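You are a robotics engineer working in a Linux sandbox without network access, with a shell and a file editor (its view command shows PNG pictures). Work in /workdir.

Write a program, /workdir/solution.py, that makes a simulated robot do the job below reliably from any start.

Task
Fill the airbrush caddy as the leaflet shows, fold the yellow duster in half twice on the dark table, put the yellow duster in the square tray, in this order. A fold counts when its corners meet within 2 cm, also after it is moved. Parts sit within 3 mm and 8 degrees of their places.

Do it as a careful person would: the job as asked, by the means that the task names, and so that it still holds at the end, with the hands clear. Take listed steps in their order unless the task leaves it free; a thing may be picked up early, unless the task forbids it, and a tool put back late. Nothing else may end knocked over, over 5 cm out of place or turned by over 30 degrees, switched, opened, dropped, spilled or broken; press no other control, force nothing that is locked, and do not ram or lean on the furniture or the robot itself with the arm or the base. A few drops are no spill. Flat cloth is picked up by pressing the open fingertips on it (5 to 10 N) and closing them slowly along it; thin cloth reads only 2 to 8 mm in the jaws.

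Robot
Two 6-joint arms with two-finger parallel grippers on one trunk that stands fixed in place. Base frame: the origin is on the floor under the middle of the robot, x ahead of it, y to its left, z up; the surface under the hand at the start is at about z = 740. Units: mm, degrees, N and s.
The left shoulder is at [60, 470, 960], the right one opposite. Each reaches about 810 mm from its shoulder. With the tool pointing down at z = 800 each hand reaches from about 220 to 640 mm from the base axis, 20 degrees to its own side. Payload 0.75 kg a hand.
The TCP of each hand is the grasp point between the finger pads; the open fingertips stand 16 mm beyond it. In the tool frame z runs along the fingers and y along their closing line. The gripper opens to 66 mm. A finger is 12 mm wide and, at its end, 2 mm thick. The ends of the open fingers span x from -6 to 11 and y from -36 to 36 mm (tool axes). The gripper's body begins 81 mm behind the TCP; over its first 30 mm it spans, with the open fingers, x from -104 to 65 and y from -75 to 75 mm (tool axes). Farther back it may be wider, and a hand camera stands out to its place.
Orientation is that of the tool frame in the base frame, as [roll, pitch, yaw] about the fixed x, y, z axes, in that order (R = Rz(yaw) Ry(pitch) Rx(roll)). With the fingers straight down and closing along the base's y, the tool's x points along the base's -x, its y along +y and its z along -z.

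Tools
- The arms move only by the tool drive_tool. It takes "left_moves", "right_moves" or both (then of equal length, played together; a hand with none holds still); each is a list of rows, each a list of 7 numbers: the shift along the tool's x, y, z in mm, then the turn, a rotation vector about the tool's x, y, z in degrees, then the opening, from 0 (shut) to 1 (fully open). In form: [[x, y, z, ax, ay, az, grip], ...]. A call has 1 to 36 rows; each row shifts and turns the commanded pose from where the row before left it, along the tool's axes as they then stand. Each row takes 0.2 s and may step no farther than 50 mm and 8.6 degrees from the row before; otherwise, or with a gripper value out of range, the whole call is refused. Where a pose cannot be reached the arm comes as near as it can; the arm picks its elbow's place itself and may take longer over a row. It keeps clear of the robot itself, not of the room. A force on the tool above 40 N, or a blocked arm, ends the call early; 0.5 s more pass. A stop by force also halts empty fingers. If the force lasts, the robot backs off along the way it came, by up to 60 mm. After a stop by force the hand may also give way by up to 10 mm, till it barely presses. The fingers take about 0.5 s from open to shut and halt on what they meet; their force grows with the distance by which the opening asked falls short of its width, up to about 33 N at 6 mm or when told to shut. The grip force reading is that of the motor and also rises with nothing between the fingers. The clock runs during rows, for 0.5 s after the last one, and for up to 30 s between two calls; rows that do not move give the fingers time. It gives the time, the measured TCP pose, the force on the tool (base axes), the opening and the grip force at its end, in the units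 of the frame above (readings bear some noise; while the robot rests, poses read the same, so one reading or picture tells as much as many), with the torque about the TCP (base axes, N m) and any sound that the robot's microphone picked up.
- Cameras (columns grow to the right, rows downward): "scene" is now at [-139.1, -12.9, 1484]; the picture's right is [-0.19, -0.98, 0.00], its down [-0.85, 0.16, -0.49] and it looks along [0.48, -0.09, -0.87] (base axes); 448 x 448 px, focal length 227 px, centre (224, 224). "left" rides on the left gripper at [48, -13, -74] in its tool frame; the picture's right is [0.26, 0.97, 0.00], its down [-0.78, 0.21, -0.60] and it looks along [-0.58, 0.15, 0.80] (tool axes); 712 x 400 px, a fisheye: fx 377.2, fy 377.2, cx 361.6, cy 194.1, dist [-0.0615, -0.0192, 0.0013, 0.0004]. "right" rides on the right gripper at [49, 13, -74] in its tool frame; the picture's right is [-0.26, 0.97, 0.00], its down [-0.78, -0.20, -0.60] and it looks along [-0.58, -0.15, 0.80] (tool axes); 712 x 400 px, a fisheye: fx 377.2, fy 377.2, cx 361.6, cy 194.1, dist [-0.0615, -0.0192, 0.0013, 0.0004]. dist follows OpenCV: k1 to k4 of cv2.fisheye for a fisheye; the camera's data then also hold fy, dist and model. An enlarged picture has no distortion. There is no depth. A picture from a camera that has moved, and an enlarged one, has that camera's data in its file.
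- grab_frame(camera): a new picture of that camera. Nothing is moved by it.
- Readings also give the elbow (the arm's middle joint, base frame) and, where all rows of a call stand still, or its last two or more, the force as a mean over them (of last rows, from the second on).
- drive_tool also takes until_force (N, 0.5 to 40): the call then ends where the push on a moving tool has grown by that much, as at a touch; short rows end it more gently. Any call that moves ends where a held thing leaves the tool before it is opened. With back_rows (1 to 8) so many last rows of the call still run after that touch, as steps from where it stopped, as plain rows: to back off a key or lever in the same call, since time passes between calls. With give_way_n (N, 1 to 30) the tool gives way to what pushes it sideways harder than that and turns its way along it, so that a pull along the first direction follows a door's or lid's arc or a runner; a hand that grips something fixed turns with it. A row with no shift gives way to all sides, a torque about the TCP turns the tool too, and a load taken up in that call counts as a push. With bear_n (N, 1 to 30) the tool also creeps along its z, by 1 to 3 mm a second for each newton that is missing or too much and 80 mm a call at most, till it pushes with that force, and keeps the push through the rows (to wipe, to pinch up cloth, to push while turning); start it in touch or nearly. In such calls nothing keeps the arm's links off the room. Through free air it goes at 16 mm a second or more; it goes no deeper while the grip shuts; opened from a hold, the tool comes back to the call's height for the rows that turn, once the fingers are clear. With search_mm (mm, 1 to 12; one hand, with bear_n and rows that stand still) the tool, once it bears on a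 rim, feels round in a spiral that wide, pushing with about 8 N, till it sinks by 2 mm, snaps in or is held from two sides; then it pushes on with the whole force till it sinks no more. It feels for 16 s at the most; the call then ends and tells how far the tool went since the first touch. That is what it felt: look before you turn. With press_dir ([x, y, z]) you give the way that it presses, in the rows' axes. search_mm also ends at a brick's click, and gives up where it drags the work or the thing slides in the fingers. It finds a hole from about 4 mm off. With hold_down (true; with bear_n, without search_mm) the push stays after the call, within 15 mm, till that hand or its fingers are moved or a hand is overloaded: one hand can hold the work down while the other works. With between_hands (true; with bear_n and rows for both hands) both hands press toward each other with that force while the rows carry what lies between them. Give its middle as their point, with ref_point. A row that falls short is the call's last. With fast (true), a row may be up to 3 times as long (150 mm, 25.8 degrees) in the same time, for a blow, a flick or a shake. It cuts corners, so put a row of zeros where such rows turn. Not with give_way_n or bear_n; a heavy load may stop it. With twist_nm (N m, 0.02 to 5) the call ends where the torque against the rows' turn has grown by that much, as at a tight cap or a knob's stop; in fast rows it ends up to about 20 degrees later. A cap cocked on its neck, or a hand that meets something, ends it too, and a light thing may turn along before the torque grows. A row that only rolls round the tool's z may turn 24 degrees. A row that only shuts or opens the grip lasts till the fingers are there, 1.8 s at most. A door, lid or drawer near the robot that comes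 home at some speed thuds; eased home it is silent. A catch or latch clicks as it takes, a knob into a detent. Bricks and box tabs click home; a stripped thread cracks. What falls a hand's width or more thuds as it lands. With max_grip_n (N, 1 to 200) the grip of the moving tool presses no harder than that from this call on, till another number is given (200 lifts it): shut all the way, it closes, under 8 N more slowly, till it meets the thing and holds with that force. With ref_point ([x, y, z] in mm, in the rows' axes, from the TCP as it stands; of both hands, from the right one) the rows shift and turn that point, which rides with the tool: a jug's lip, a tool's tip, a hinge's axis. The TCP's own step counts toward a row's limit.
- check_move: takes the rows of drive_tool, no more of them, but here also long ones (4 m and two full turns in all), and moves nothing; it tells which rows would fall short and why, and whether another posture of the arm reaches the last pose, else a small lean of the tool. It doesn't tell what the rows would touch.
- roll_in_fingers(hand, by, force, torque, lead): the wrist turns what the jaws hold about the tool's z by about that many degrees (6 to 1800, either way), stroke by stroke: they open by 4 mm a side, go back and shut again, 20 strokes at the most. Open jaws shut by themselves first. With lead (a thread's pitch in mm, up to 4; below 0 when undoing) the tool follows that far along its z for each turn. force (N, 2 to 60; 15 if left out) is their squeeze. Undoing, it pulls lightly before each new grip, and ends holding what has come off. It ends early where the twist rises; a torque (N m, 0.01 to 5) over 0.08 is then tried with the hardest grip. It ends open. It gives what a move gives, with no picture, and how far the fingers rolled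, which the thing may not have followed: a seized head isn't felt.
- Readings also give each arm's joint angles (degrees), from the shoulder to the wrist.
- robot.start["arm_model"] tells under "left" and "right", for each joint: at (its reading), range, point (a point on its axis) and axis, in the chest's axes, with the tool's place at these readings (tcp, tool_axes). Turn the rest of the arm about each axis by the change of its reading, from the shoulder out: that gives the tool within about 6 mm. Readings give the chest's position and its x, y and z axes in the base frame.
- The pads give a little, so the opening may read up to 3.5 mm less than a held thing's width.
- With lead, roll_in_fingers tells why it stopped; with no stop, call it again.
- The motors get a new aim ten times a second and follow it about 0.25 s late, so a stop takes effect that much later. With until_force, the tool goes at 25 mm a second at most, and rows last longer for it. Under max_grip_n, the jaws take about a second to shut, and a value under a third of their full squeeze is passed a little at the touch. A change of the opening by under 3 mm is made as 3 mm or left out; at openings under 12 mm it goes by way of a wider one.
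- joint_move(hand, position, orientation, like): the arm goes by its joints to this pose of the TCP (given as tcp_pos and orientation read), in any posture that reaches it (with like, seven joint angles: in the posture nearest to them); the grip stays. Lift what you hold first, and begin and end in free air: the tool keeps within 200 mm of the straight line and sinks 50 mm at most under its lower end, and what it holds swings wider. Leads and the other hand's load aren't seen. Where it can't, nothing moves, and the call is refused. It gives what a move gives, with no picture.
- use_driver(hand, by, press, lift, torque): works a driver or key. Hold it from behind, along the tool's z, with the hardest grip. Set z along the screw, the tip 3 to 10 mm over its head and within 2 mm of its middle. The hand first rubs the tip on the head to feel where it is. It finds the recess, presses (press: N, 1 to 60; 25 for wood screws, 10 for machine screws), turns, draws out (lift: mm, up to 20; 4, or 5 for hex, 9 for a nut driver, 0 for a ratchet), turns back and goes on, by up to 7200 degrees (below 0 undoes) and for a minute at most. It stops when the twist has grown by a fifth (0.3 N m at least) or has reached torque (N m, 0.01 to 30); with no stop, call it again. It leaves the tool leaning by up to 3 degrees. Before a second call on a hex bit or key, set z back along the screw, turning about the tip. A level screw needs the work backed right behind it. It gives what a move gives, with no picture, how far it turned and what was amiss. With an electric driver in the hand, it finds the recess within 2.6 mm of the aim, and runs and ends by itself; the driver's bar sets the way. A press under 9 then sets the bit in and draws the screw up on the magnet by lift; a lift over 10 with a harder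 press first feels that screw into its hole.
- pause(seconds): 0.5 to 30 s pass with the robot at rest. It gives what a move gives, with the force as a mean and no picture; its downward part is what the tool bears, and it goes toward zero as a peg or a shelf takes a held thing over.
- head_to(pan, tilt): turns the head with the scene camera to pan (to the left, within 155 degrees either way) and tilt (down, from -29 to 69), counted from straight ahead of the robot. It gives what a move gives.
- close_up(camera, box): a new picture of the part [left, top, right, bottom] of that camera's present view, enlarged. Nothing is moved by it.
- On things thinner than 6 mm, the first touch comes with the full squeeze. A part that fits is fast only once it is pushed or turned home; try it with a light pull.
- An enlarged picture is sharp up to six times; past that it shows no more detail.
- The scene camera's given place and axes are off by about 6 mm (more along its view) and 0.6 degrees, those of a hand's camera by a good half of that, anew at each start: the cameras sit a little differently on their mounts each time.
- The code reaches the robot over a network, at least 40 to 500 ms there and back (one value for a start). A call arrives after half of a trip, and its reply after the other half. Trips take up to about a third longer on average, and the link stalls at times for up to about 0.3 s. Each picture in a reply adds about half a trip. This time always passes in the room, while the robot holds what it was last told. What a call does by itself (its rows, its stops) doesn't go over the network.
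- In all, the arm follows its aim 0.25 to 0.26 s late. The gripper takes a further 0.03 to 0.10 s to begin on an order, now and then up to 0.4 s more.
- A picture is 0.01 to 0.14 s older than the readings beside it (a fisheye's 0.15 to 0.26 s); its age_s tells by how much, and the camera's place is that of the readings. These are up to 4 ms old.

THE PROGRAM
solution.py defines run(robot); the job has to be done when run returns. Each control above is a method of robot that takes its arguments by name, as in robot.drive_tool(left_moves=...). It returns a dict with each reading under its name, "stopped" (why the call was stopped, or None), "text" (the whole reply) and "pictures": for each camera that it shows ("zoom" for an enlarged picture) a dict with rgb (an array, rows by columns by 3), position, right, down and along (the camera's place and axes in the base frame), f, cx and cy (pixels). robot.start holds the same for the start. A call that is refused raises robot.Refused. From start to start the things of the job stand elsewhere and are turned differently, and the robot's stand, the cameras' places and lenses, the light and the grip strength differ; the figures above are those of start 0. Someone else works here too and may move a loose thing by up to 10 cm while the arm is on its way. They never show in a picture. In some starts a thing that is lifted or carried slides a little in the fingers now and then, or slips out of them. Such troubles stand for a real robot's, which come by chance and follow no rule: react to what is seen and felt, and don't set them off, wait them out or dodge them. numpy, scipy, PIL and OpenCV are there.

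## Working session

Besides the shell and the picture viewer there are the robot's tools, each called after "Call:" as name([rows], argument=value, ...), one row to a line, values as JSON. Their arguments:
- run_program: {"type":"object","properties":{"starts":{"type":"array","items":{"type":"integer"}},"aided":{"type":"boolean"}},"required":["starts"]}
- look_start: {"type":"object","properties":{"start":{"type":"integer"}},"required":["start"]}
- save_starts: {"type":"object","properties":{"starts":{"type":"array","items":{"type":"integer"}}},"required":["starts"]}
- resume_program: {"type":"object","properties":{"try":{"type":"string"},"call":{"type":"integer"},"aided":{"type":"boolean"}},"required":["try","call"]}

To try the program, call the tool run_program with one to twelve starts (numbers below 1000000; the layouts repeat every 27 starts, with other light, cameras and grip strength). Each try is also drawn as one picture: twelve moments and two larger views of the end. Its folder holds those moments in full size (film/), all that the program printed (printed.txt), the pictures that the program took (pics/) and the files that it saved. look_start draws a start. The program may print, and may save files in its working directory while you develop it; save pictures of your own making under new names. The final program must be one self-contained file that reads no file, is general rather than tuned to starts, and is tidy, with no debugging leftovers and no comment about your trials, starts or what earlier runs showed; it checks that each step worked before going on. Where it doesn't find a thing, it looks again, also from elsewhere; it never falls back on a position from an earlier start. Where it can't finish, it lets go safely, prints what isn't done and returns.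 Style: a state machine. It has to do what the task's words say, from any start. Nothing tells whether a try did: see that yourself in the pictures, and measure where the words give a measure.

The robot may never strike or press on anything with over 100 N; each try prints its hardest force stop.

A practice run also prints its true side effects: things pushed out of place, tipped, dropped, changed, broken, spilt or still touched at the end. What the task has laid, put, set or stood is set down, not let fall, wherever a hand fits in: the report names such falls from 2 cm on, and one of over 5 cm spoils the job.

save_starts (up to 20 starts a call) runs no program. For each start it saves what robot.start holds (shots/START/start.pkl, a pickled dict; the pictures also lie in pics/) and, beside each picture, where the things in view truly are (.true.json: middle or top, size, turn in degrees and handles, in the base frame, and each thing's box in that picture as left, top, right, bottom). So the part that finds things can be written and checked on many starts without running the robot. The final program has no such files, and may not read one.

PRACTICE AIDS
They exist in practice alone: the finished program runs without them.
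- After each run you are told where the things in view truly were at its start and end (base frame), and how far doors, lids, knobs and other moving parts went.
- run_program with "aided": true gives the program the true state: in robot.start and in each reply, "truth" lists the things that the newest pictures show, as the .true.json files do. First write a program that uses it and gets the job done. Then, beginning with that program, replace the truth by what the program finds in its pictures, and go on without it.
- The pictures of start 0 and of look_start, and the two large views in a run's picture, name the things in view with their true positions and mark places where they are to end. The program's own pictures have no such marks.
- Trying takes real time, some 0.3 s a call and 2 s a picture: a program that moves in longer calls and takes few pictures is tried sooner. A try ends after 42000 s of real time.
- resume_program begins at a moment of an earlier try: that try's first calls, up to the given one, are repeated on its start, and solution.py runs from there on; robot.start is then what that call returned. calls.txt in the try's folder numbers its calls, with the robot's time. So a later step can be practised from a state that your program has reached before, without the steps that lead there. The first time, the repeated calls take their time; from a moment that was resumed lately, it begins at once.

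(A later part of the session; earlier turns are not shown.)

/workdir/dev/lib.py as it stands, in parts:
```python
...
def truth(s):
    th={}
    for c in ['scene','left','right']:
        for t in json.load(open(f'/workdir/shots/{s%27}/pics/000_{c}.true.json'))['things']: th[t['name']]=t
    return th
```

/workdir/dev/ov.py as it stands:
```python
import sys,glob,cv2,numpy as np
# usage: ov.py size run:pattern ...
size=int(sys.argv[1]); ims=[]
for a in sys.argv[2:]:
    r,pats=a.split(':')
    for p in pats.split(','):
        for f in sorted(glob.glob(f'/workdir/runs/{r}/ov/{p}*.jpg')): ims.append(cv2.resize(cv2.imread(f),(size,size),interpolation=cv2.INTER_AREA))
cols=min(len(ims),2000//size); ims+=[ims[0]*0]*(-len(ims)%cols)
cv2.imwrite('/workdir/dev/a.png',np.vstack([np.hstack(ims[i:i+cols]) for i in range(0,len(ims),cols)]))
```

```bash
cd /workdir; cat src/50_plan.py; sed -n '/^def yellow_outline/,$p' src/35_scene.py
```

```text
# ---------------------------------------------------------------- planning

class World:
    """What is known of the table and the things on it."""

    def __init__(self, caddy):
        self.parts, self.duster, self.tray = {}, None, None
        self.set_caddy(caddy)

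    def set_caddy(self, caddy):
        self.caddy = Thing('caddy', CADDY, caddy, spread(0.15, 0.08))
        self.board = Thing('board', BOARD, caddy @ BOARD_FROM_CADDY)
        self.table = Thing('table', Block((-2000, -2000, 0), (2000, 2000, TABLE_Z)), np.eye(4))
        # The hands stay off the wall behind the caddy, the leaflet stand beside it and the robot's own base.
        self.walls = [Thing('wall', Block((175, -2000, -10), (900, 2000, 900)), caddy),
                      Thing('leaflet', Block((14, -560, -10), (200, -155, 225)), caddy),
                      Thing('robot', Block((-500, -2000, 0), (168, 2000, 890)), np.eye(4))]

    @property
    def floors(self):
        """What things may stand on."""
        return [self.table, self.board, self.caddy] + ([self.tray] if self.tray else [])

    def place(self, name):
        """The pose of a part when it is in the caddy."""
        if name == 'airbrush':
            return self.caddy.T @ Caddy.GROOVE
        return self.caddy.T @ pose(position=(*KIT[name][2], Caddy.FLOOR))

    def error(self, part):
        """Distance and angle of a part from its place."""
        goal = self.place(part.name)
        turned = norm(twist_between(goal, part.T)[3:]) if part.name == 'airbrush' else angle(part.T[:3, 2], goal[:3, 2])
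        return norm(part.middle - part.at(goal).middle), turned

    def reachable(self, points):
        """Whether points are over the open table tops."""
        x, y, _ = np.moveaxis(carry(inverse(self.caddy.T), points), -1, 0)
        return (x > -300) & (x < np.where(y > -165, 170, 25))

    def others(self, name=None):
        return [part for part in self.parts.values() if part.name != name]

    def clearance(self, poses, cloud, skip=None, off_walls=0):
        """Least distance of a cloud in the tool frame from everything, for each pose.
        The fingertips may come three times as near to what things stand on."""
        points = (cloud @ np.swapaxes(poses[:, :3, :3], 1, 2) + poses[:, None, :3, 3]).reshape(-1, 3)
        gap = np.full(len(points), 40.0)
        low = np.flatnonzero(points[:, 2] < TABLE_Z + 130)
        for thing in self.floors:
            gap[low] = np.minimum(gap[low], thing.distance(points[low]))
        gap *= np.tile(np.where(abs(cloud[:, 2] - Fingers.TIP + 4) < 7, 3, 1), len(poses))
        for thing in self.others(skip):
            near = low[((points[low] - thing.middle) ** 2).sum(1) < (thing.shape.reach + 30) ** 2]
            gap[near] = np.minimum(gap[near], thing.distance(points[near]))
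        for thing in self.walls:
            gap[thing.distance(points) < off_walls] = -1
        return gap.reshape(len(poses), -1).min(1)

    def has_room(self, part):
        """Whether a part would lie flat at its pose, with room round it."""
        points = carry(part.T, part.shape.surface(8)[0])
        on_board = self.board.distance(points * (1, 1, 0) + Z * (BOARD_Z - 5)) < 0
        return on_board.all() == on_board.any() and all(other.distance(points).min() > 14 for other in self.others(part.name) + [self.caddy])

    def free_spots(self, skip):
        """Roomy places on the board, or failing that on the duster, to put a part down for a new grip."""
        grid = np.stack(np.meshgrid(np.arange(-140, 0, 20), np.arange(-120, 121, 20), 0), -1).reshape(-1, 3)
        spots = [(point, 0) for point in carry(self.board.T, grid)]
        if self.duster is not None:
            middle = self.duster.middle
            spots += [(middle + (x, y, 0), 3) for x in range(-90, 91, 30) for y in range(-90, 91, 30)]
        points = np.array([point for point, _ in spots])
        room = np.min([thing.distance(points + 15 * Z) for thing in self.others(skip) + [self.caddy]], 0)
        chosen = []
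        for index in np.argsort([extra * 30 - min(gap, 70) for gap, (_, extra) in zip(room, spots)]):
            if room[index] > 32 and all(norm(points[index] - other) > 75 for other, _ in chosen):
                chosen.append(spots[index])
        return chosen


PLAY = 8.0      # how much wider than a part the fingers open
PAD = np.array([3.5, 0, Fingers.TIP - 3.7])     # the point of the pads that a part's axis runs through
OVER_GROOVE = 3.7       # the fingertips are on the caddy before the airbrush is at the bottom of its groove


def hand_cloud(arm, opening):
    return np.vstack([Fingers(opening).points(), hand_points(arm.side)])


class Holds:
    """The ways to hold a part, or only a given one: tool poses in its frame, widths and costs."""

    def __init__(self, shape, only=None):
        self.spins = np.array([pose(turn(Z * spin)) for spin in range(0, 1 if shape is AIRBRUSH else 360, 10)])
        if only:
            self.T, self.width, self.cost = only[0][None], np.array([only[1]]), np.zeros(1)
            return
        if shape is AIRBRUSH:
            leans, rolls = range(40, 141, 10), range(0, 360, 10)
            grips = [(BARREL_AXIS, 6.3, height, extra) for height, extra in ((-11, 0), (2, 0.3), (-28, 1.5), (36, 2))]
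            grips.append((VALVE_AXIS, 5.5, 18, 2.5))
            options = [(grip, roll, side * lean) for grip in grips[:4] for roll in rolls for lean in leans for side in (1, -1)]
            options += [(grips[4], roll, lean) for roll in (0, 180) for lean in range(-180, 180, 10)]
        else:
            shoulder = shape.z[shape.r > shape.radius - 0.3].max()
            grips = [(np.eye(4), shape.radius, shoulder - below, extra) for below, extra in ((8, 0), (4, 0.5), (14, 0.3))]
            if shape.height > shoulder + 15:
                grips.append((np.eye(4), 8.2, shoulder + 10, 3))
            leans = (0, 8, 16, 24, 32, 38, 43, 47, 51, 55, 60, 67, 78, 90)
            options = [(grip, 0, lean) for grip in grips for lean in sorted({*leans, *np.negative(leans)})]
        T = np.array([axis @ pose(pointing(roll, lean), Z * height) @ pose(position=-PAD)
                      for (axis, _, height, _), roll, lean in options])
        width, cost = np.array([(2 * grip[1], grip[3]) for grip, _, _ in options]).T
        clouds = {w: np.vstack([Fingers(w + PLAY).points(), hand_points(1), hand_points(-1)]) for w in set(width)}
        free = np.array([shape.distance(carry(tool, clouds[w])).min() > 2 for tool, w in zip(T, width)])
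        self.T, self.width, self.cost = T[free], width[free], cost[free]


def posture_cost(arm, poses):
    """How awkward tool poses are for the arm; infinite where it can't take them."""
    q = arm.calibration.joints(poses)
    margin = arm.margin(q)
    cost = (np.maximum(1 - margin / (20, 6, 10, 40, 14, 14), 0) ** 2).sum(-1) * 3
    cost += (q[..., 3] / 110) ** 2 + (q[..., 5] / 170) ** 2
    return np.where(margin.min(-1) > 0, cost, np.inf)


def best_tools(world, arm, part, holds, wanted, needs_view):
    """For each wanted hold of a part at its pose: the least cost and the tool pose that has it."""
    poses = part.T @ holds.spins[:, None] @ holds.T[None]
    lean = np.arccos(np.clip(-poses[..., 2, 2], -1, 1)) / RAD
    camera_dip = -np.arcsin(np.clip(poses[..., 2, 0], -1, 1)) / RAD
    askew = np.arcsin(np.clip(abs(poses[..., 2, 1]), 0, 1)) / RAD
    cost = (lean / 40) ** 2 + (askew / 8) ** 2 + needs_view * np.minimum(np.maximum(camera_dip - 12, 0) / 8, 3) ** 2
    cost[(lean > 62) | (askew > 40) | ~wanted] = np.inf
    open_ = np.isfinite(cost)
    cost[open_] += posture_cost(arm, poses[open_]) + 0.3 * posture_cost(arm, shifted(poses[open_], Z * 85))
    for width in set(holds.width):
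        open_ = np.isfinite(cost) & (holds.width == width)
        if open_.any():
            gap = world.clearance(poses[open_], hand_cloud(arm, width + PLAY), part.name, 10)
            cost[open_] += np.where(gap > 2.5, np.maximum(10 - gap, 0) ** 2 / 8, np.inf)
    best, columns = cost.argmin(0), np.arange(len(holds.T))
    return cost[best, columns], poses[best, columns]


class Move:
    """One arm takes a part with one hold from where it is to a goal."""

    def __init__(self, cost, arm, part, width, pick, goal, place, final):
        self.cost, self.arm, self.part, self.width = cost, arm, part, width
        self.pick, self.goal, self.place, self.final = pick, goal, place, final


class Planner:
    """Chooses the next move for a part: into its place, or to a spot from where that is easier."""
    DETOUR = 7.0

    def __init__(self, world, arms):
        self.world, self.arms, self.holds = world, arms, {}
        self.random = np.random.default_rng(0)

    def resting_poses(self, part, spot):
        """Poses in which a part may rest at a spot, each with the poses to let go at and their costs."""
        if part.shape is AIRBRUSH:
            flat = [pose(turn(Z * heading), spot + Z * BARREL.radius) for heading in range(30, 390, 30)]
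            flat = [T for T in flat if self.world.has_room(part.at(T))]
            # Let go with its valve up, the airbrush rolls over by itself.
            return [(T, [(shifted(T, Z * roll / 12) @ pose(turn(X * roll)), roll / 25) for roll in (0, 25, 50, 68)])
                    for T in flat]
        return [(pose(position=spot), [(pose(position=spot), 0)])]

    def next_move(self, part, failures):
        world = self.world
        if part.name not in self.holds:
            self.holds[part.name] = Holds(part.shape)
        holds = self.holds[part.name]
        every = np.ones(len(holds.T), bool)
        hold_cost = holds.cost + self.random.uniform(0, 1.5 * failures, len(holds.T))
        goal = shifted(world.place(part.name), Z * OVER_GROOVE * (part.shape is AIRBRUSH))
        picks = {arm: best_tools(world, arm, part, holds, every, True) for arm in self.arms}
        places = {arm: best_tools(world, arm, part.at(goal), holds, every, True) for arm in self.arms}

        def cheapest(arm, target, placing, extra, final):
            total = picks[arm][0] + placing[0] + hold_cost + extra + (arm is not self.arms[0])
            k = total.argmin()
            return Move(total[k], arm, part, holds.width[k], picks[arm][1][k], target, placing[1][k], final)

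        best = min((cheapest(arm, goal, places[arm], 0, True) for arm in self.arms), key=lambda move: move.cost)
        floor = self.DETOUR + min(cost.min() for cost, _ in picks.values()) + min(cost.min() for cost, _ in places.values())
        for spot, spot_cost in world.free_spots(part.name):
            for rest, releases in self.resting_poses(part, spot):
                if floor + spot_cost + 1.5 > best.cost:
                    continue
                onward = min((best_tools(world, arm, part.at(rest), holds, np.isfinite(places[arm][0]), True)[0]
                              + places[arm][0] + holds.cost).min() for arm in self.arms)
                for arm, (release, extra) in itertools.product(self.arms, releases):
                    extra += self.DETOUR + spot_cost + onward
                    placing = best_tools(world, arm, part.at(release), holds, picks[arm][0] + extra < best.cost, False)
                    best = min(best, cheapest(arm, release, placing, extra, False), key=lambda move: move.cost)
        if not np.isfinite(best.cost):
            raise Trouble(f'no way to take the {part.name}')
        return best

    def aside(self, arm):
        """A move that puts down, at a free spot, what the arm already holds."""
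        held, moves = arm.held, []
        hold = Holds(held.shape, (inverse(held.T), arm.opening + 1))
        for spot, spot_cost in self.world.free_spots(held.name):
            for _, releases in self.resting_poses(held, spot):
                for release, extra in releases:
                    (cost,), (tool,) = best_tools(self.world, arm, held.at(release), hold, np.ones(1, bool), False)
                    moves.append(Move(cost + spot_cost + extra, arm, held, hold.width[0], None, release, tool, False))
        best = min(moves, key=lambda move: move.cost, default=None)
        if best is None or not np.isfinite(best.cost):
            raise Trouble(f'no place to put the {held.name} down')
        return best


def raised(T, height):
    return shifted(T, Z * np.maximum(height - T[..., 2, 3], 0)[..., None])


def travel_route(world, arm, goal, opening, margin=12):
    """Up, across and down to a pose, as low as there is room for the hand and its load."""
    cloud = hand_cloud(arm, max(arm.opening, opening))
    if arm.held:
        cloud = np.vstack([cloud, carry(arm.held.T, arm.held.shape.surface(9)[0])])
    start, calibration = arm.T, arm.calibration
    heights = np.arange(min(start[2, 3], goal[2, 3]), 1150, 15)
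    for height, pull in sorted(itertools.product(heights, (0, 60, 130)), key=lambda way: way[0] + 0.7 * way[1]):
        a, b = raised(start, height), raised(goal, height)
        qa, qb = calibration.joints(a), calibration.joints(b)
        if min(arm.margin(qa).min(), arm.margin(qb).min()) < -1.4:
            continue
        count = max(row_count(a, b, 0.9), int(abs(qb - qa).max() / 5.5) + 2, pull // 10)

        def across(share):
            poses = raised(calibration.tool(qa + (qb - qa) * share[:, None]), height)
            homeward = unit((arm.chain.shoulder - poses[:, :3, 3]) * (1, 1, 0))
            return shifted(poses, homeward * pull * np.sin(np.pi * share)[:, None])

        fine = across(np.linspace(0, 1, 3 * count))
        if arm.margin(calibration.joints(fine)).min() > -1.4 and world.clearance(fine, cloud).min() > margin:
            up = straight(start, a, 0.45) if a[2, 3] > start[2, 3] + 0.5 else fine[:0]
            down = straight(b, goal) if b[2, 3] > goal[2, 3] + 0.5 else fine[:0]
            return arm.route(np.concatenate([up, across(eased(count)), down])), len(up)
    raise Trouble('no free way for the hand')


def travel(world, arm, goal, opening=None, margin=12):
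    """Go to a pose over everything; the fingers take their new opening on the way across."""
    now = arm.grip * arm.WIDEST
    opening = now if opening is None else opening
    route, rising = travel_route(world, arm, goal, opening, margin)
    if not arm.aim_known:
        if rising:
            arm.follow(route[:rising], free=False)
        arm.jump(route[rising - 1] if rising else arm.q)
        route, rising = route[rising:], 0
    arm.follow(route, np.where(np.arange(len(route)) < rising, now, opening))


def clear_above(world, arm, T, cloud, skip=None, least=25):
    """The lowest pose straight above T where a cloud has room."""
    poses = shifted(np.tile(T, (14, 1, 1)), np.outer(least + 8 * np.arange(14), Z))
    return poses[np.argmax(np.r_[world.clearance(poses, cloud, skip)[:-1] > 14, True])]


def viewpoint(world, arm, target, distance, heading, lean=0, room=50):
    """A tool pose from which the hand camera sees a target, as near to the wished one as the arm allows."""
    options = np.array(list(itertools.product(range(-180, 180, 15), range(-50, 51, 10), (1, 1.25, 1.6, 2.1))))
    poses = np.tile(np.eye(4), (len(options), 1, 1))
    poses[:, :3, :3] = hinge(Z, options[:, 0]) @ hinge(-Y, options[:, 1]) @ pointing(0)
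    sight = unit((-0.36, 0.12 * arm.side, 0.93)) * distance * options[:, 2:] + arm.calibration.mount[:3, 3]
    poses[:, :3, 3] = target - (poses[:, :3, :3] @ sight[..., None])[..., 0]
    cost = (posture_cost(arm, poses) + (wrap(options[:, 0] - heading) / 30) ** 2 + ((options[:, 1] - lean) / 20) ** 2
            + 6 * (options[:, 2] - 1))
    cost[poses[:, 2, 3] < TABLE_Z + 95 + room] = np.inf
    order = np.argsort(cost)[:min(300, np.isfinite(cost).sum())]
    if len(order):
        order = order[world.clearance(poses[order], hand_cloud(arm, arm.WIDEST)) > min(room, 35)]
    if not len(order):
        raise Trouble('no pose to look from')
    return poses[order[0]]
def yellow_outline(view, low, high, height):
    """The outline of the largest yellow patch in a rectangle at one height, and its area."""
    flat, covered = view.from_above(low, high, height, 1)
    likeness = Colours(tones(cv2.GaussianBlur(flat, (0, 0), 0.8)) - view.balance).yellowness * covered
    mask = cv2.morphologyEx((likeness > 0.5).astype(np.uint8), cv2.MORPH_OPEN, np.ones((3, 3), np.uint8))
    contours = cv2.findContours(mask, cv2.RETR_EXTERNAL, cv2.CHAIN_APPROX_NONE)[0]
    if not contours or max(map(cv2.contourArea, contours)) < 150:
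        raise Trouble('the duster is not seen')
    contour = max(contours, key=cv2.contourArea)
    return np.c_[contour[:, 0, ::-1] + low, np.full(len(contour), height)], cv2.contourArea(contour)


def cloth_rim(view, near, reach=50):
    """The duster's outline round a place."""
    return yellow_outline(view, near[:2] - reach, near[:2] + reach, near[2])[0]


def cloth_corner(view, near, outward, reach=50):
    """The duster's corner that points outward, sought round a place."""
    rim, outward = cloth_rim(view, near, reach), unit(outward)
    along = rim @ outward
    corner = rim[along > along.max() - 1].mean(0) + outward
    if abs(corner - near).max() > reach - 3 or not view.visible(corner + np.outer((2, 4), outward), []).all():
        raise Trouble("the duster's corner is not seen")
    return corner


class Cloth:
    """The duster's outline and corners as a view shows them, taken to lie at one height."""

    def __init__(self, view, height=TABLE_Z + 1):
        rim, self.area = yellow_outline(view, (150, -800), (850, 700), height)
        if self.area < 6000:
            raise Trouble('the duster is not seen')
        self.whole = view.covers(view.project(rim), 6).all()
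        self.middle = rim.mean(0)
        self.outline = rim + unit(rim - self.middle) * 0.5
        self.heading = (cv2.minAreaRect(np.float32(rim[:, :2]))[2] + 45) % 90 - 45
        # Near right, far right, far left, near left.
        self.corners = np.array([self.outline[np.argmax(self.outline @ towards(self.heading + diagonal))]
                                 for diagonal in (-135, -45, 45, 135)])

    def edge_near(self, point, outward):
        """Where a line through a point leaves the duster."""
        offsets = self.outline - point
        along = offsets @ outward
        return point + outward * along[norm(offsets - np.outer(along, outward)) < 5].max(initial=-99)

    def landmark(self):
        smooth = sum(np.roll(self.outline, k, 0) for k in range(-2, 3))[::4] / 5
        return Thing('duster', Flat(smooth - self.middle), pose(position=self.middle), spread([1.5, 1.5, 1], 0.3))


def find_tray(view):
    """The tray, as a light square on dark ground."""
    low, step, half = np.array([150, -800]), 4.0, 42
    flat, covered = view.from_above(low, (850, 700), TABLE_Z + 12, step)
    image = tones(flat) - view.balance
    light = np.clip(image[..., 0] - 2 * abs(image[..., 2] - 0.12) + 0.25, 0, 0.4) / 0.4
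    cells = np.dstack(np.meshgrid(*[np.arange(-half, half + 1) * step] * 2, [0], indexing='ij'))
    best = (-1, None)
    for heading in range(-45, 45, 5):
        out = abs(cells @ turn(Z * heading)).max(-1)
        inside, border = np.float32(out < 92), np.float32((out > 108) & (out < 120))
        score = (cv2.filter2D(np.float32(light * covered), -1, inside / inside.sum())
                 - cv2.filter2D(np.float32(np.where(covered, light, 0.7)), -1, border / border.sum()))
        cell = np.unravel_index(score.argmax(), score.shape)
        if score[cell] > best[0]:
            best = (score[cell], pose(turn(Z * heading), (*(low + np.array(cell) * step), TABLE_Z)))
    note('tray match', best[0], best[1][:3, 3])  # dev
    if best[0] < 0.5:
        raise Trouble('the tray is not seen')
    tray = Thing('tray', TRAY, best[1])
    found = search(tray, view, spread([4, 4, 0.3], [0.1, 0.1, 2]))
    return tray.at(found.T) if found.found > 0.5 else tray
```

```bash
cd /workdir/dev; python ov.py 480 019_start363:'*_c_2_edge' 019_start525:'*_c_2_edge,*_c_2_held' 019_start579:'*_c_2_edge'; grep -h "edge \|cloth " ../runs/019_start363/notes.txt | tail -8; grep -n "def from_above" -A22 ../src/30_vision.py;  grep -n "def visible" -A22 ../src/30_vision.py
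```

```text
[144 276s] edge left [3.59 5.37 0.  ]
[145 276s] edge right [40.33  1.2   0.  ]
[145 276s] TROUBLE the duster's edge is not where it was seen
[159 296s] cloth [269.55 -78.21 536.46 -76.2  531.44  52.23 275.56  52.24] 32900.5 True
[163 309s] edge left [2.65 5.37 0.  ]
[164 309s] edge right [40.08  0.45  0.  ]
[164 309s] TROUBLE the duster's edge is not where it was seen
[178 329s] cloth [269.55 -78.21 534.45 -77.21 531.44  52.23 275.56  52.24] 32898.0 True
106:    def from_above(self, low, high, height, step):
107-        """The picture laid flat: rows run along x, columns along y."""
108-        x, y = np.meshgrid(np.arange(low[0], high[0], step), np.arange(low[1], high[1], step), indexing='ij')
109-        uv = self.project(np.dstack([x, y, np.full(x.shape, height)]))
110-        return sample(self.rgb, uv), self.covers(uv)
111-
112-    def visible(self, points, things):
113-        """Which points are in the picture and not behind one of the things."""
114-        clear = self.covers(self.project(points))
115-        ray, far = unit(self.eye - points), norm(self.eye - points)
116-        for thing in list(things) + ([self.hand] if self.hand else []):
117-            slack = 0.5 if thing is self.hand else -0.12
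118-            nearest = ((thing.middle - points) * ray).sum(1)
119-            miss = norm(points + ray * nearest[:, None] - thing.middle)
120-            half = np.sqrt(np.maximum(thing.shape.reach ** 2 - miss ** 2, 0))
121-            first, last = np.maximum(nearest - half, 0.7), np.minimum(nearest + half, far - 8)
122-            check = np.flatnonzero(clear & (last > first) & (half > 0))
123-            if len(check):
124-                steps = first[check, None] + (last - first)[check, None] * np.linspace(0, 1, 40) ** 1.5
125-                way = points[check, None] + steps[..., None] * ray[check, None]
126-                clear[check] = thing.distance(way).min(1) > slack
127-        return clear
128-
112:    def visible(self, points, things):
113-        """Which points are in the picture and not behind one of the things."""
114-        clear = self.covers(self.project(points))
115-        ray, far = unit(self.eye - points), norm(self.eye - points)
116-        for thing in list(things) + ([self.hand] if self.hand else []):
117-            slack = 0.5 if thing is self.hand else -0.12
118-            nearest = ((thing.middle - points) * ray).sum(1)
119-            miss = norm(points + ray * nearest[:, None] - thing.middle)
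120-            half = np.sqrt(np.maximum(thing.shape.reach ** 2 - miss ** 2, 0))
121-            first, last = np.maximum(nearest - half, 0.7), np.minimum(nearest + half, far - 8)
122-            check = np.flatnonzero(clear & (last > first) & (half > 0))
123-            if len(check):
124-                steps = first[check, None] + (last - first)[check, None] * np.linspace(0, 1, 40) ** 1.5
125-                way = points[check, None] + steps[..., None] * ray[check, None]
126-                clear[check] = thing.distance(way).min(1) > slack
127-        return clear
128-
129-    def outline(self, thing, others=(), step=None):
130-        """Visible edge points of a thing and their tangents, in its own frame."""
131-        step = step or max(1.5, 4 / self.scale(thing.middle))
132-        points, tangents = thing.shape.edges(carry(inverse(thing.T), self.eye), step)
133-        seen = self.visible(carry(thing.T, points), [thing, *others])
134-        return points[seen], tangents[seen]
```

View /workdir/dev/a.png

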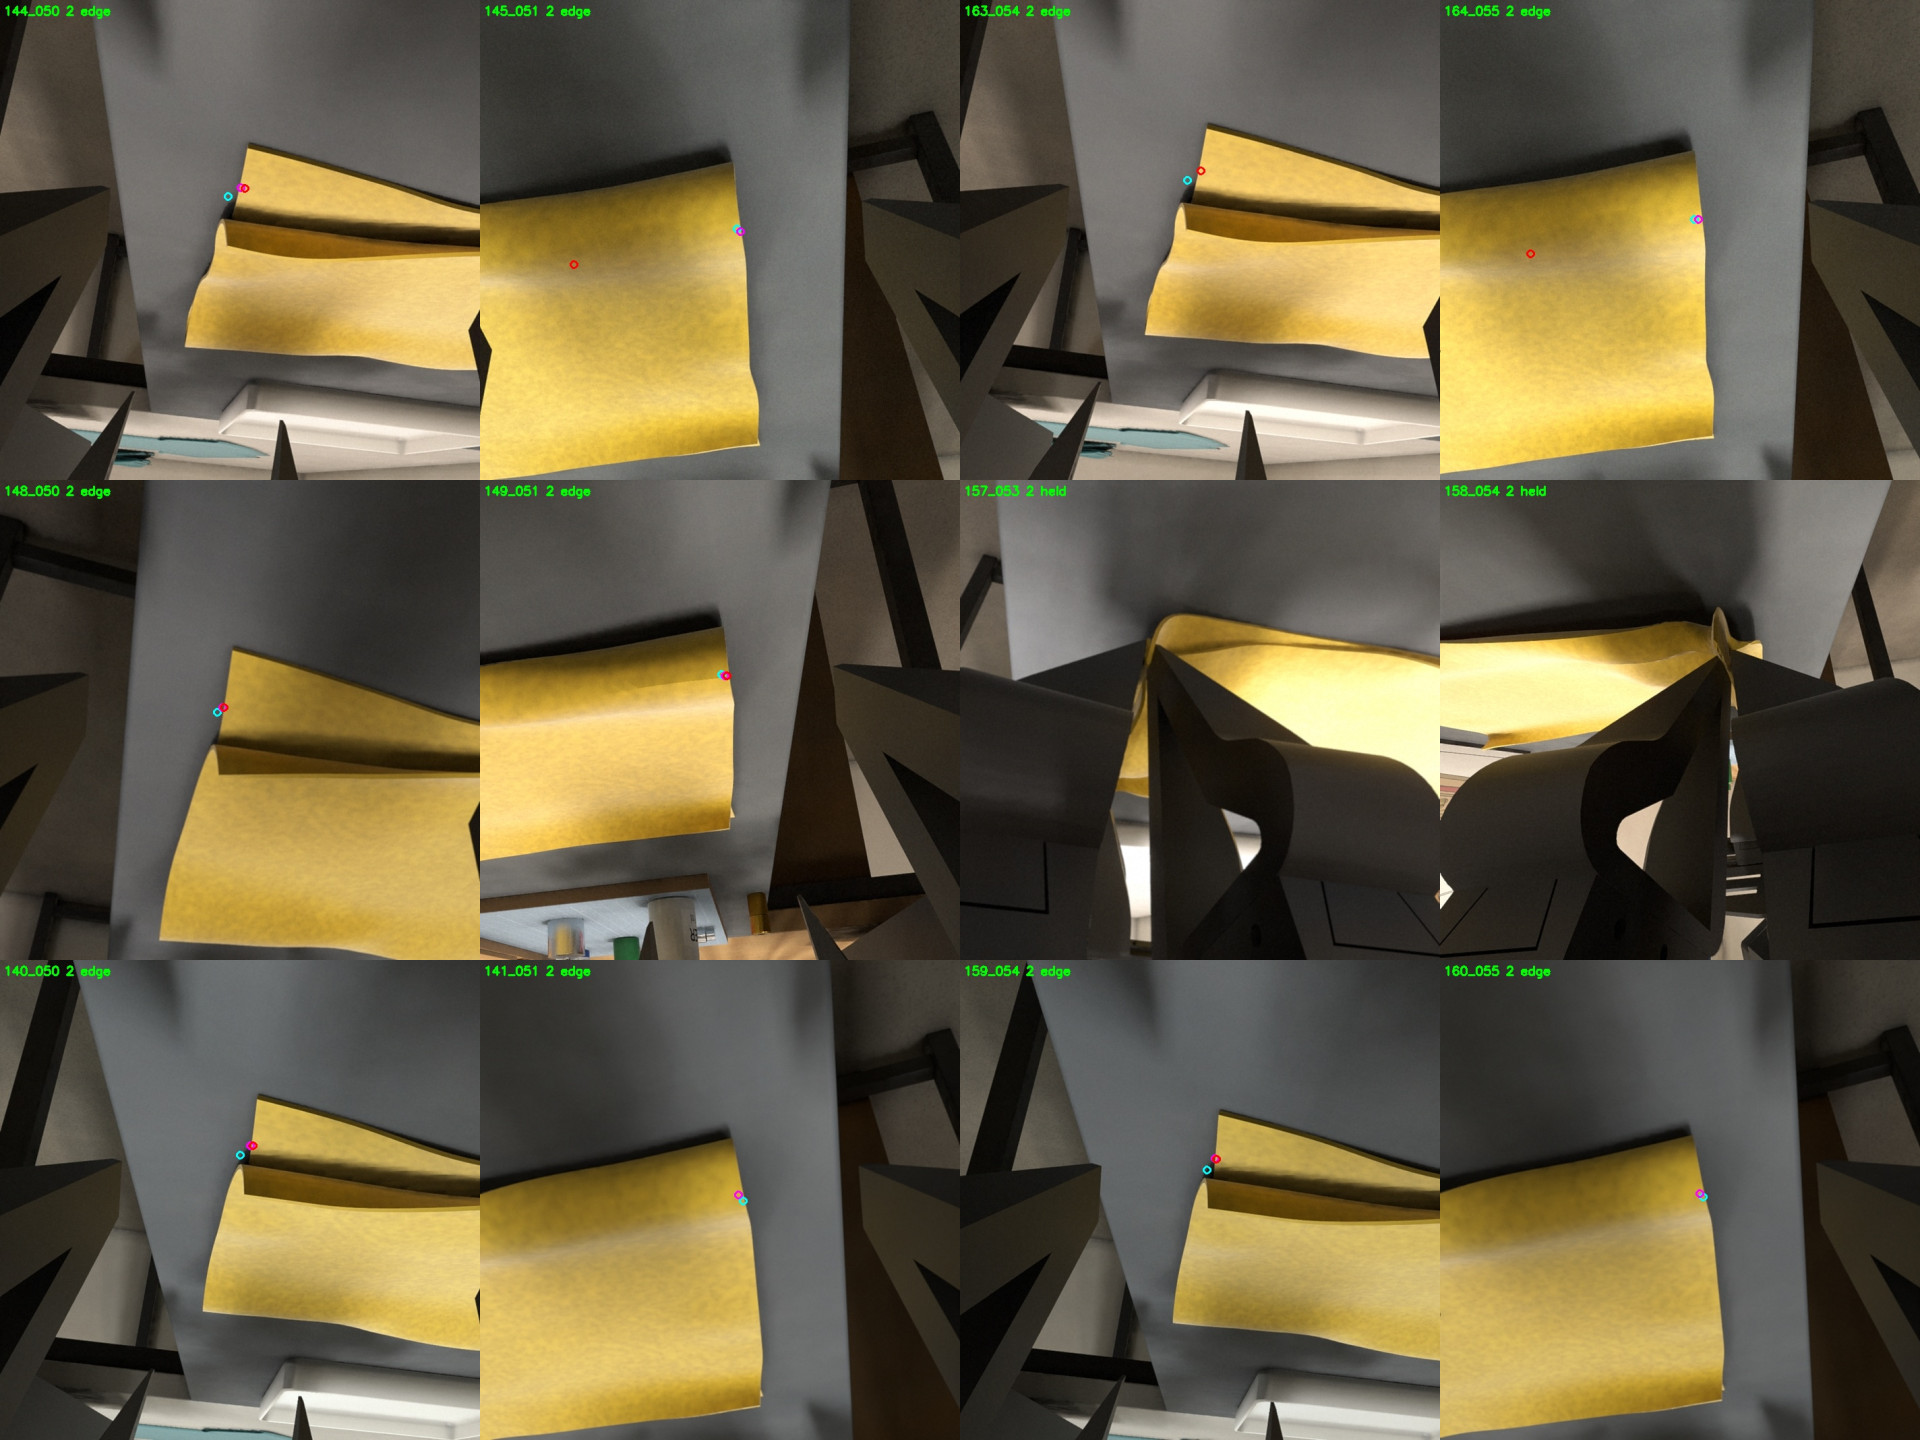

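```bash
cd /workdir; sed -n 1,105p src/30_vision.py; grep -n "class Colours" -A40 src/3*.py | head -70; cat dev/lib.py | head -40
```

```text
# ------------------------------------------------------------------ vision

def camera_pose(picture):
    axes = np.array([picture['right'], picture['down'], picture['along']]).T
    return pose(Rotation.from_matrix(axes).as_matrix(), picture['position'])


def tones(rgb):
    """Lightness and two colour differences, all on a log scale."""
    r, g, b = cv2.split(np.log(rgb.astype(np.float32) + 20))
    return cv2.merge([(r + g + b) / 3, r - g, g - b])


# Tones of the materials against those of the board: their means and their spreads.
TONES = {
    'board': ((-0.03, 0, 0), (0.13, 0.025, 0.03)),
    'table': ((-0.4, 0.07, 0.06), (0.12, 0.022, 0.025)),
    'duster': ((-0.12, 0.24, 0.9), (0.08, 0.03, 0.06)),
    'wood': ((-0.22, 0.3, 0.43), (0.13, 0.03, 0.045)),
    'red': ((-0.7, 0.88, 0.22), (0.3, 0.17, 0.17)),
    'orange': ((-0.6, 0.6, 0.78), (0.25, 0.08, 0.3)),
    'yellow': ((-0.42, 0.25, 1.12), (0.24, 0.06, 0.3)),
    'brass': ((-0.72, 0.25, 0.72), (0.26, 0.08, 0.2)),
    'green': ((-0.7, -0.42, 0.52), (0.28, 0.14, 0.17)),
    'blue': ((-0.6, -0.18, -0.37), (0.28, 0.13, 0.13)),
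    'purple': ((-0.55, 0.39, -0.42), (0.26, 0.08, 0.16)),
    'teal': ((-0.22, -0.03, 0.12), (0.2, 0.07, 0.12)),
    'white': ((0.05, 0.1, 0.12), (0.24, 0.04, 0.07)),
    'steel': ((-0.12, 0.12, 0.14), (0.18, 0.035, 0.05)),
    'black': ((-1.0, 0.12, 0.16), (0.22, 0.08, 0.17)),
    'bore': ((-1.5, 0.45, 0.6), (0.35, 0.15, 0.3)),
}
BACKDROPS = ('board', 'table', 'duster', 'wood')


def density(image, material):
    mean, deviation = np.float32(TONES[material])
    return (1 + (((image - mean) / deviation) ** 2).sum(-1) / 10) ** -6.5 / deviation.prod()


class Colours(dict):
    """For each material, how likely each pixel of a picture shows it."""

    def __init__(self, image):
        super().__init__()
        self.image, self.backdrop = image, sum(density(image, name) for name in BACKDROPS) + 8

    @property
    def yellowness(self):
        """1 on yellow cloth in any light, 0 on wood and on grey."""
        return np.clip((self.image[..., 2] - 0.35) / 0.4, 0, 1) * (abs(self.image[..., 1] - 0.22) < 0.17)

    def __missing__(self, material):
        if material in ('chrome', 'mirror'):
            self[material] = 30 / (self.backdrop + 22)
        elif material.endswith(' label'):
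            self[material] = np.maximum(self[material.split()[0]], self['white'])
        else:
            own = density(self.image, material)
            self[material] = own / (self.backdrop + own * (material not in BACKDROPS))
        return self[material]


def sample(image, uv):
    grid = (uv.reshape(-1, uv.shape[-2] if uv.ndim > 1 else 1, 2) - 0.5).astype(np.float32)
    values = cv2.remap(image, grid, None, cv2.INTER_LINEAR, borderMode=cv2.BORDER_REPLICATE)
    return values.reshape(uv.shape[:-1] + image.shape[2:])


class View:
    """An undistorted picture with the pose of its camera."""
    DIRECTIONS = 8
    EDGE_WEIGHTS = np.float32([1, 1.3, 1.3])

    def __init__(self, rgb, f, centre, T, hand=None):
        self.rgb, self.f, self.centre, self.T, self.hand = rgb, f, np.array(centre, float), T, hand
        self.size = np.array(rgb.shape[1::-1])
        self.sharp = tones(cv2.GaussianBlur(rgb.astype(np.float32), (0, 0), 0.8)) * self.EDGE_WEIGHTS
        self.balance = np.zeros(3, np.float32)

    @property
    def eye(self):
        return self.T[:3, 3]

    def project(self, points):
        local = carry(inverse(self.T), points)
        return local[..., :2] / np.maximum(local[..., 2:], 1) * self.f + self.centre

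    def ray(self, uv):
        flat = (np.asarray(uv) - self.centre) / self.f
        return np.concatenate([flat, np.ones(flat.shape[:-1] + (1,))], -1) @ self.T[:3, :3].T

    def on_plane(self, uv, height):
        ray = self.ray(uv)
        return self.eye + ray * (height - self.eye[2]) / np.minimum(ray[..., 2:], -1e-6)

    def scale(self, point):
        """Pixels per mm at a point."""
        return self.f / max((point - self.eye) @ self.T[:3, 2], 20)

    def covers(self, uv, margin=3):
        return ((uv > margin) & (uv < self.size - margin)).all(-1)

src/30_vision.py:43:class Colours(dict):
src/30_vision.py-44-    """For each material, how likely each pixel of a picture shows it."""
src/30_vision.py-45-
src/30_vision.py-46-    def __init__(self, image):
src/30_vision.py-47-        super().__init__()
src/30_vision.py-48-        self.image, self.backdrop = image, sum(density(image, name) for name in BACKDROPS) + 8
src/30_vision.py-49-
src/30_vision.py-50-    @property
src/30_vision.py-51-    def yellowness(self):
src/30_vision.py-52-        """1 on yellow cloth in any light, 0 on wood and on grey."""
src/30_vision.py-53-        return np.clip((self.image[..., 2] - 0.35) / 0.4, 0, 1) * (abs(self.image[..., 1] - 0.22) < 0.17)
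src/30_vision.py-54-
src/30_vision.py-55-    def __missing__(self, material):
src/30_vision.py-56-        if material in ('chrome', 'mirror'):
src/30_vision.py-57-            self[material] = 30 / (self.backdrop + 22)
src/30_vision.py-58-        elif material.endswith(' label'):
src/30_vision.py-59-            self[material] = np.maximum(self[material.split()[0]], self['white'])
src/30_vision.py-60-        else:
src/30_vision.py-61-            own = density(self.image, material)
src/30_vision.py-62-            self[material] = own / (self.backdrop + own * (material not in BACKDROPS))
src/30_vision.py-63-        return self[material]
src/30_vision.py-64-
src/30_vision.py-65-
src/30_vision.py-66-def sample(image, uv):
src/30_vision.py-67-    grid = (uv.reshape(-1, uv.shape[-2] if uv.ndim > 1 else 1, 2) - 0.5).astype(np.float32)
src/30_vision.py-68-    values = cv2.remap(image, grid, None, cv2.INTER_LINEAR, borderMode=cv2.BORDER_REPLICATE)
src/30_vision.py-69-    return values.reshape(uv.shape[:-1] + image.shape[2:])
src/30_vision.py-70-
src/30_vision.py-71-
src/30_vision.py-72-class View:
src/30_vision.py-73-    """An undistorted picture with the pose of its camera."""
src/30_vision.py-74-    DIRECTIONS = 8
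src/30_vision.py-75-    EDGE_WEIGHTS = np.float32([1, 1.3, 1.3])
src/30_vision.py-76-
src/30_vision.py-77-    def __init__(self, rgb, f, centre, T, hand=None):
src/30_vision.py-78-        self.rgb, self.f, self.centre, self.T, self.hand = rgb, f, np.array(centre, float), T, hand
src/30_vision.py-79-        self.size = np.array(rgb.shape[1::-1])
src/30_vision.py-80-        self.sharp = tones(cv2.GaussianBlur(rgb.astype(np.float32), (0, 0), 0.8)) * self.EDGE_WEIGHTS
src/30_vision.py-81-        self.balance = np.zeros(3, np.float32)
src/30_vision.py-82-
src/30_vision.py-83-    @property
import glob,os,sys,pickle,json
os.environ.setdefault('OPENBLAS_NUM_THREADS','1')
exec(compile(''.join(open(f).read() for f in sorted(glob.glob('/workdir/src/*.py'))),'/workdir/dev/_all.py','exec'))
np.set_printoptions(linewidth=200,suppress=True,precision=2)
def draw(view,things,others=(),k=1,box=None):
    im=cv2.resize((255*(view.rgb[:,:,::-1]/255)**.75).astype('u1'),None,fx=k,fy=k,interpolation=cv2.INTER_CUBIC)
    for t in things:
        p,tg=view.outline(t,[o for o in list(things)+list(others) if o is not t])
        for u,v in view.project(carry(t.T,p))*k-.5: cv2.circle(im,(int(u*16),int(v*16)),14,(255,0,255),-1,cv2.LINE_AA,4)
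    if box is not None:
        b=(np.array(box)*k).astype(int); im=im[max(b[1],0):b[3],max(b[0],0):b[2]]
    return im
def sheet(ims,cols,size,path='/workdir/dev/a.png'):
    ims=[cv2.resize(i,size,interpolation=cv2.INTER_AREA) for i in ims]; ims+=[ims[0]*0]*(-len(ims)%cols)
    cv2.imwrite(path,np.vstack([np.hstack(ims[i:i+cols]) for i in range(0,len(ims),cols)]))
def truth(s):
    th={}
    for c in ['scene','left','right']:
        for t in json.load(open(f'/workdir/shots/{s%27}/pics/000_{c}.true.json'))['things']: th[t['name']]=t
    return th
```

```bash
cd /workdir/dev; cat > /tmp/l.py <<'E'
import sys; sys.path.insert(0,'/workdir/dev')
from lib import *
for s in range(27):
    th=truth(s); c=np.array(th['yellow duster']['corners']); lo,hi=c.min(0),c.max(0); out=[]
    for n,t in th.items():
        p=t.get('middle') or t.get('centre') or t.get('top')
        if p is None or any(w in n for w in('duster','tray','leaflet','caddy','table','board')): continue
        d=np.maximum(lo-p,p-hi)[:2].max()
        if d<70: out.append(f'{n[:8]}:{d:.0f}')
    print(s,c.mean(0)[:2].round(),out)
E
python /tmp/l.py; sed -n 1,75p ../src/60_parts.py; cat dry7.py; cat /tmp/t.py
```

```text
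0 [ 426. -176.] ['yellow p:42', 'blue pai:-98', 'moisture:40', 'nozzle p:-51']
1 [ 476. -126.] ['blue pai:-41', 'cleaner :39', 'large co:-23', 'brass ho:6', 'nozzle p:36']
2 [476. -76.] ['blue pai:-48', 'large co:-58', 'nozzle p:2']
3 [ 476. -176.] ['red pain:-65', 'blue pai:56', 'green pa:53', 'cleaner :0', 'nozzle p:-30']
4 [426. -76.] ['red pain:-44', 'yellow p:-49', 'blue pai:12', 'cleaner :58', 'small co:26', 'brass ho:-53']
5 [526. -26.] ['blue pai:51', 'large co:49', 'small co:-45', 'moisture:-113']
6 [426. -26.] ['green pa:-14', 'large co:34', 'nozzle p:-51', 'needle o:-118']
7 [476. -76.] ['airbrush:-22', 'large co:-24']
8 [526.  24.] ['green pa:61', 'cleaner :-30', 'moisture:-42']
9 [476. -26.] ['red pain:-87', 'blue pai:-31', 'small co:-45']
10 [ 526. -126.] ['cleaner :40', 'small co:-17', 'brass ho:-41', 'nozzle p:17']
11 [526. -26.] ['blue pai:55', 'large co:33', 'needle o:-29']
12 [426. -26.] ['cleaner :55', 'small co:-85', 'moisture:-40']
13 [476. -26.] ['red pain:-53', 'blue pai:-57', 'small co:-29', 'nozzle p:20']
14 [426. -26.] ['airbrush:34', 'blue pai:-100', 'small co:-49', 'moisture:-44']
15 [ 476. -176.] ['green pa:-29', 'large co:68', 'moisture:49', 'nozzle p:-26', 'needle o:-36']
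16 [ 480. -146.] ['green pa:24', 'cleaner :-26', 'moisture:-73']
17 [526.  24.] ['blue pai:-68', 'green pa:-8', 'moisture:64', 'brass ho:16']
18 [426.  24.] ['red pain:-79', 'large co:60', 'small co:35', 'brass ho:50', 'nozzle p:-21']
19 [ 526. -126.] ['large co:48', 'moisture:-75', 'brass ho:51', 'nozzle p:-30']
20 [426. -26.] ['airbrush:21', 'red pain:62', 'cleaner :-106', 'small co:-49', 'nozzle p:2']
21 [ 426. -126.] ['red pain:41', 'large co:-54']
22 [ 426. -126.] ['red pain:56', 'yellow p:-68', 'blue pai:-48', 'large co:-41', 'moisture:-2', 'brass ho:55']
23 [ 426. -126.] ['red pain:-21', 'large co:-5', 'moisture:50']
24 [ 426. -126.] ['blue pai:-44', 'cleaner :66', 'large co:-84', 'nozzle p:-37']
25 [476. -76.] ['yellow p:-73', 'blue pai:60', 'large co:-38']
26 [538. -99.] ['red pain:-23', 'large co:59']


# ------------------------------------------------------- handling the parts

def frame_round(thing, margin):
    """Points round a thing, to frame a picture."""
    points = carry(thing.T, thing.shape.surface(12)[0])
    return np.concatenate([points + step * margin for step in (X, -X, Y, -Y)])


def frame_at(point, half):
    return point + half * np.array([X + Y, X - Y, Y - X, -X - Y])


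def park(world, arm):
    """Take a hand out to its side, where it hides nothing."""
    if not arm.parked:
        goal = pose(pointing(0), (330, 540 * arm.side, 1050))
        if world is None:
            arm.jump(arm.chain.joints(goal))
        else:
            travel(world, arm, goal, arm.WIDEST)
        arm.parked = True


def withdraw(world, arm):
    """Lift an empty hand straight up from wherever it was left."""
    if arm.T[2, 3] < BOARD_Z + 110:
        way = straight(arm.T, raised(arm.T, BOARD_Z + 110), 0.3)
        reachable = np.cumprod(arm.margin(arm.calibration.joints(way)).min(1) > -1.4) > 0
        if reachable.any():
            arm.follow(arm.route(way[reachable]), free=False)


def hover(world, arm, target, distance, turned=0, lean=0):
    """Bring the hand camera over a target, at a distance that is safe for what is known of the arm."""
    heading = bearing(target - arm.chain.shoulder) + turned
    unsure = arm.uncertainty(viewpoint(world, arm, target, distance, heading, lean, 20))
    goal = viewpoint(world, arm, target, distance, heading, lean, min(10 + 3 * unsure, 80))
    travel(world, arm, goal, arm.WIDEST, min(12 + 2 * unsure, 35))


def calibrate(world, arm):
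    """Learn how the hand truly lies from views of the caddy and of the fingertips."""
    target = carry(world.caddy.T, (10, 0, Caddy.TOP))
    frame = carry(world.caddy.T, list(itertools.product((-150, 110), (-150, 150), (15,))))
    views, fingertips = 0, False
    for turned, lean in ((0, 10), (50, 10), (-155, -25), (-40, 20), (20, 0), (0, 25)):
        hover(world, arm, target, 250, turned, lean)
        fingertips = fingertips or arm.find_fingertips()
        view = arm.look(frame)
        if arm.observe(view, world.caddy, world.others()) is not None:
            views, reference = views + 1, board_tones(view, world)
            arm.tones = arm.tones if reference is None else reference
        note('calibrate', arm.name, views, fingertips, arm.tones, arm.calibration.state[:6])  # dev
        if views >= 3 and fingertips:
            break
    if not views:
        raise Trouble(f'the {arm.name} hand does not see the caddy')
    arm.calibrated = True


def calibrate_over_duster(world, arm, views):
    """Extend what is known of the arm to its postures over the duster."""
    for turned, lean in ((0, 0), (-50 * arm.side, 15), (40 * arm.side, -10))[:views]:
        hover(world, arm, world.duster.middle, 260, turned, lean)
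        arm.observe(arm.look(world.duster.corners), world.duster.landmark(), world.others())


def examine(world, arm, name):
    """Find out from close by how a part lies."""
    part = world.parts[name]
    for turned in (0, -70 * arm.side, 50 * arm.side):
        hover(world, arm, part.middle, 130 + part.shape.reach, turned)
        view = arm.look(frame_at(part.middle, part.shape.reach + 22))
from fake import *
CENTRES={0:(422,-174),1:(472,-124),2:(472,-74),3:(472,-174),4:(422,-74),5:(522,-24),6:(422,-24),8:(522,26),9:(472,-24),10:(522,-124),18:(422,27),21:(422,-124),26:(522,-124)}
def fake_cloth(c,sx,sy,h=-1.3):
    d=object.__new__(Cloth); k=np.array([(-1,-1,0),(1,-1,0),(1,1,0),(-1,1,0)])*(sx/2,sy/2,0)@turn(Z*h).T+(*c,741); d.corners=k; d.middle=k.mean(0); d.area=sx*sy; d.whole=True
    d.outline=np.vstack([np.linspace(k[i],k[(i+1)%4],200) for i in range(4)]); d.heading=h; return d
for k in('probe','mark','dump','save_job'): G[k]=lambda *a,**k:None
last={}
def cc(view,near,out,reach=0):
    if view is not None and view.hand is not None:
        arm=last['arm']; loc=carry(inverse(view.T),near); off=np.arctan2(norm(loc[:2]),loc[2]); L=arm.lens
        uv=unit(loc[:2])*off*(1+np.polyval([*L['dist'][::-1],0],off**2))*L['f']+(L['cx'],L['cy']); last.setdefault('v',[]).append(int(uv[1]))
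    last['c']=near; return near
G['cloth_corner']=cc; G['cloth_rim']=lambda v,e:e[None]; Head.glance=lambda s,p:None
lk=Arm.look
def look(s,p): last['arm']=s; return lk(s,p)
Arm.look=look
lg=Pinch.let_go
def let(s): last['att']=s.attitudes.ravel().astype(int).tolist(); last['grip']=s.leans.astype(int).tolist(); lg(s)
Pinch.let_go=let
exec(sys.argv[1]) if len(sys.argv)>1 else 0
for n,c in CENTRES.items():
    if len(sys.argv)>2 and str(n) not in sys.argv[2].split(','): continue
    open('notes.txt','w'); t0=time.time()
    f=Fake('005_start6'); f.width=2; job=Job(f); job.world=w=World(pose(None,(c[0]+130,c[1]+314,750))); w.tray=Thing('tray',TRAY,pose(None,(c[0],c[1]-271,740)))
    for name in Job.PARTS: w.parts[name]=Thing(name,shape_of(name),w.place(name))
    for a in job.arms: park(None,a)
    y=np.clip(-80 if P['flip'] else -30,c[1]-271+190,c[1]+314-235); out=[]
    for step,d in((fold_once,fake_cloth((c[0]+12,c[1]+27) if n==26 else c,263,260)),(fold_again,fake_cloth((c[0]-15,y),260,133,0)),(stow,fake_cloth((c[0]-11,y),135,133,0))):
        w.duster=d; last.clear()
        try:
            step(job); out.append(f"{last['grip']}{last['att']} v{last.get('v')}")
        except Trouble as t:
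            import traceback; out.append(f"FAIL {t} "+' '.join(x.name+str(x.lineno) for x in traceback.extract_tb(t.__traceback__)[1:5]))
        for a in job.arms: a.parked=False; park(None,a)
    print(n,c,' | '.join(out).replace(', ',','),round(f.t),round(time.time()-t0),flush=True)
import sys; sys.argv=['x','','none']; sys.path.insert(0,'/workdir/dev')
src=open('/workdir/dev/dry7.py').read().replace("for k in('probe','mark','dump','save_job')","for k in('dump','save_job','tell')").replace("Head.glance=lambda s,p:None","Head.glance=lambda s,p:View(np.zeros((50,50,3),'u1'),100,(25,25),np.eye(4))").replace("view.hand is not None","view.hand is not None")
exec(src)
f=Fake('005_start6'); f.width=2; job=Job(f); c=(422,-24); job.world=w=World(pose(None,(c[0]+130,c[1]+314,750))); tray=Thing('tray',TRAY,pose(None,(c[0],c[1]-271,740)))
for a in job.arms: park(None,a)
cl={'flat':fake_cloth(c,263,260),'half':fake_cloth((407,-30),260,133,0),'quarter':fake_cloth((411,-30),135,133,0),'stowed':fake_cloth((411,-290),135,133,0)}
def look_(job,tag):
    for a in job.arms: park(job.world,a)
    job.world.duster=cl[tag]
G['cloth_look']=look_; G['find_tray']=lambda v:tray; w.duster=cl['flat']
stages(job); print(open('notes.txt').read()[-900:])
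```

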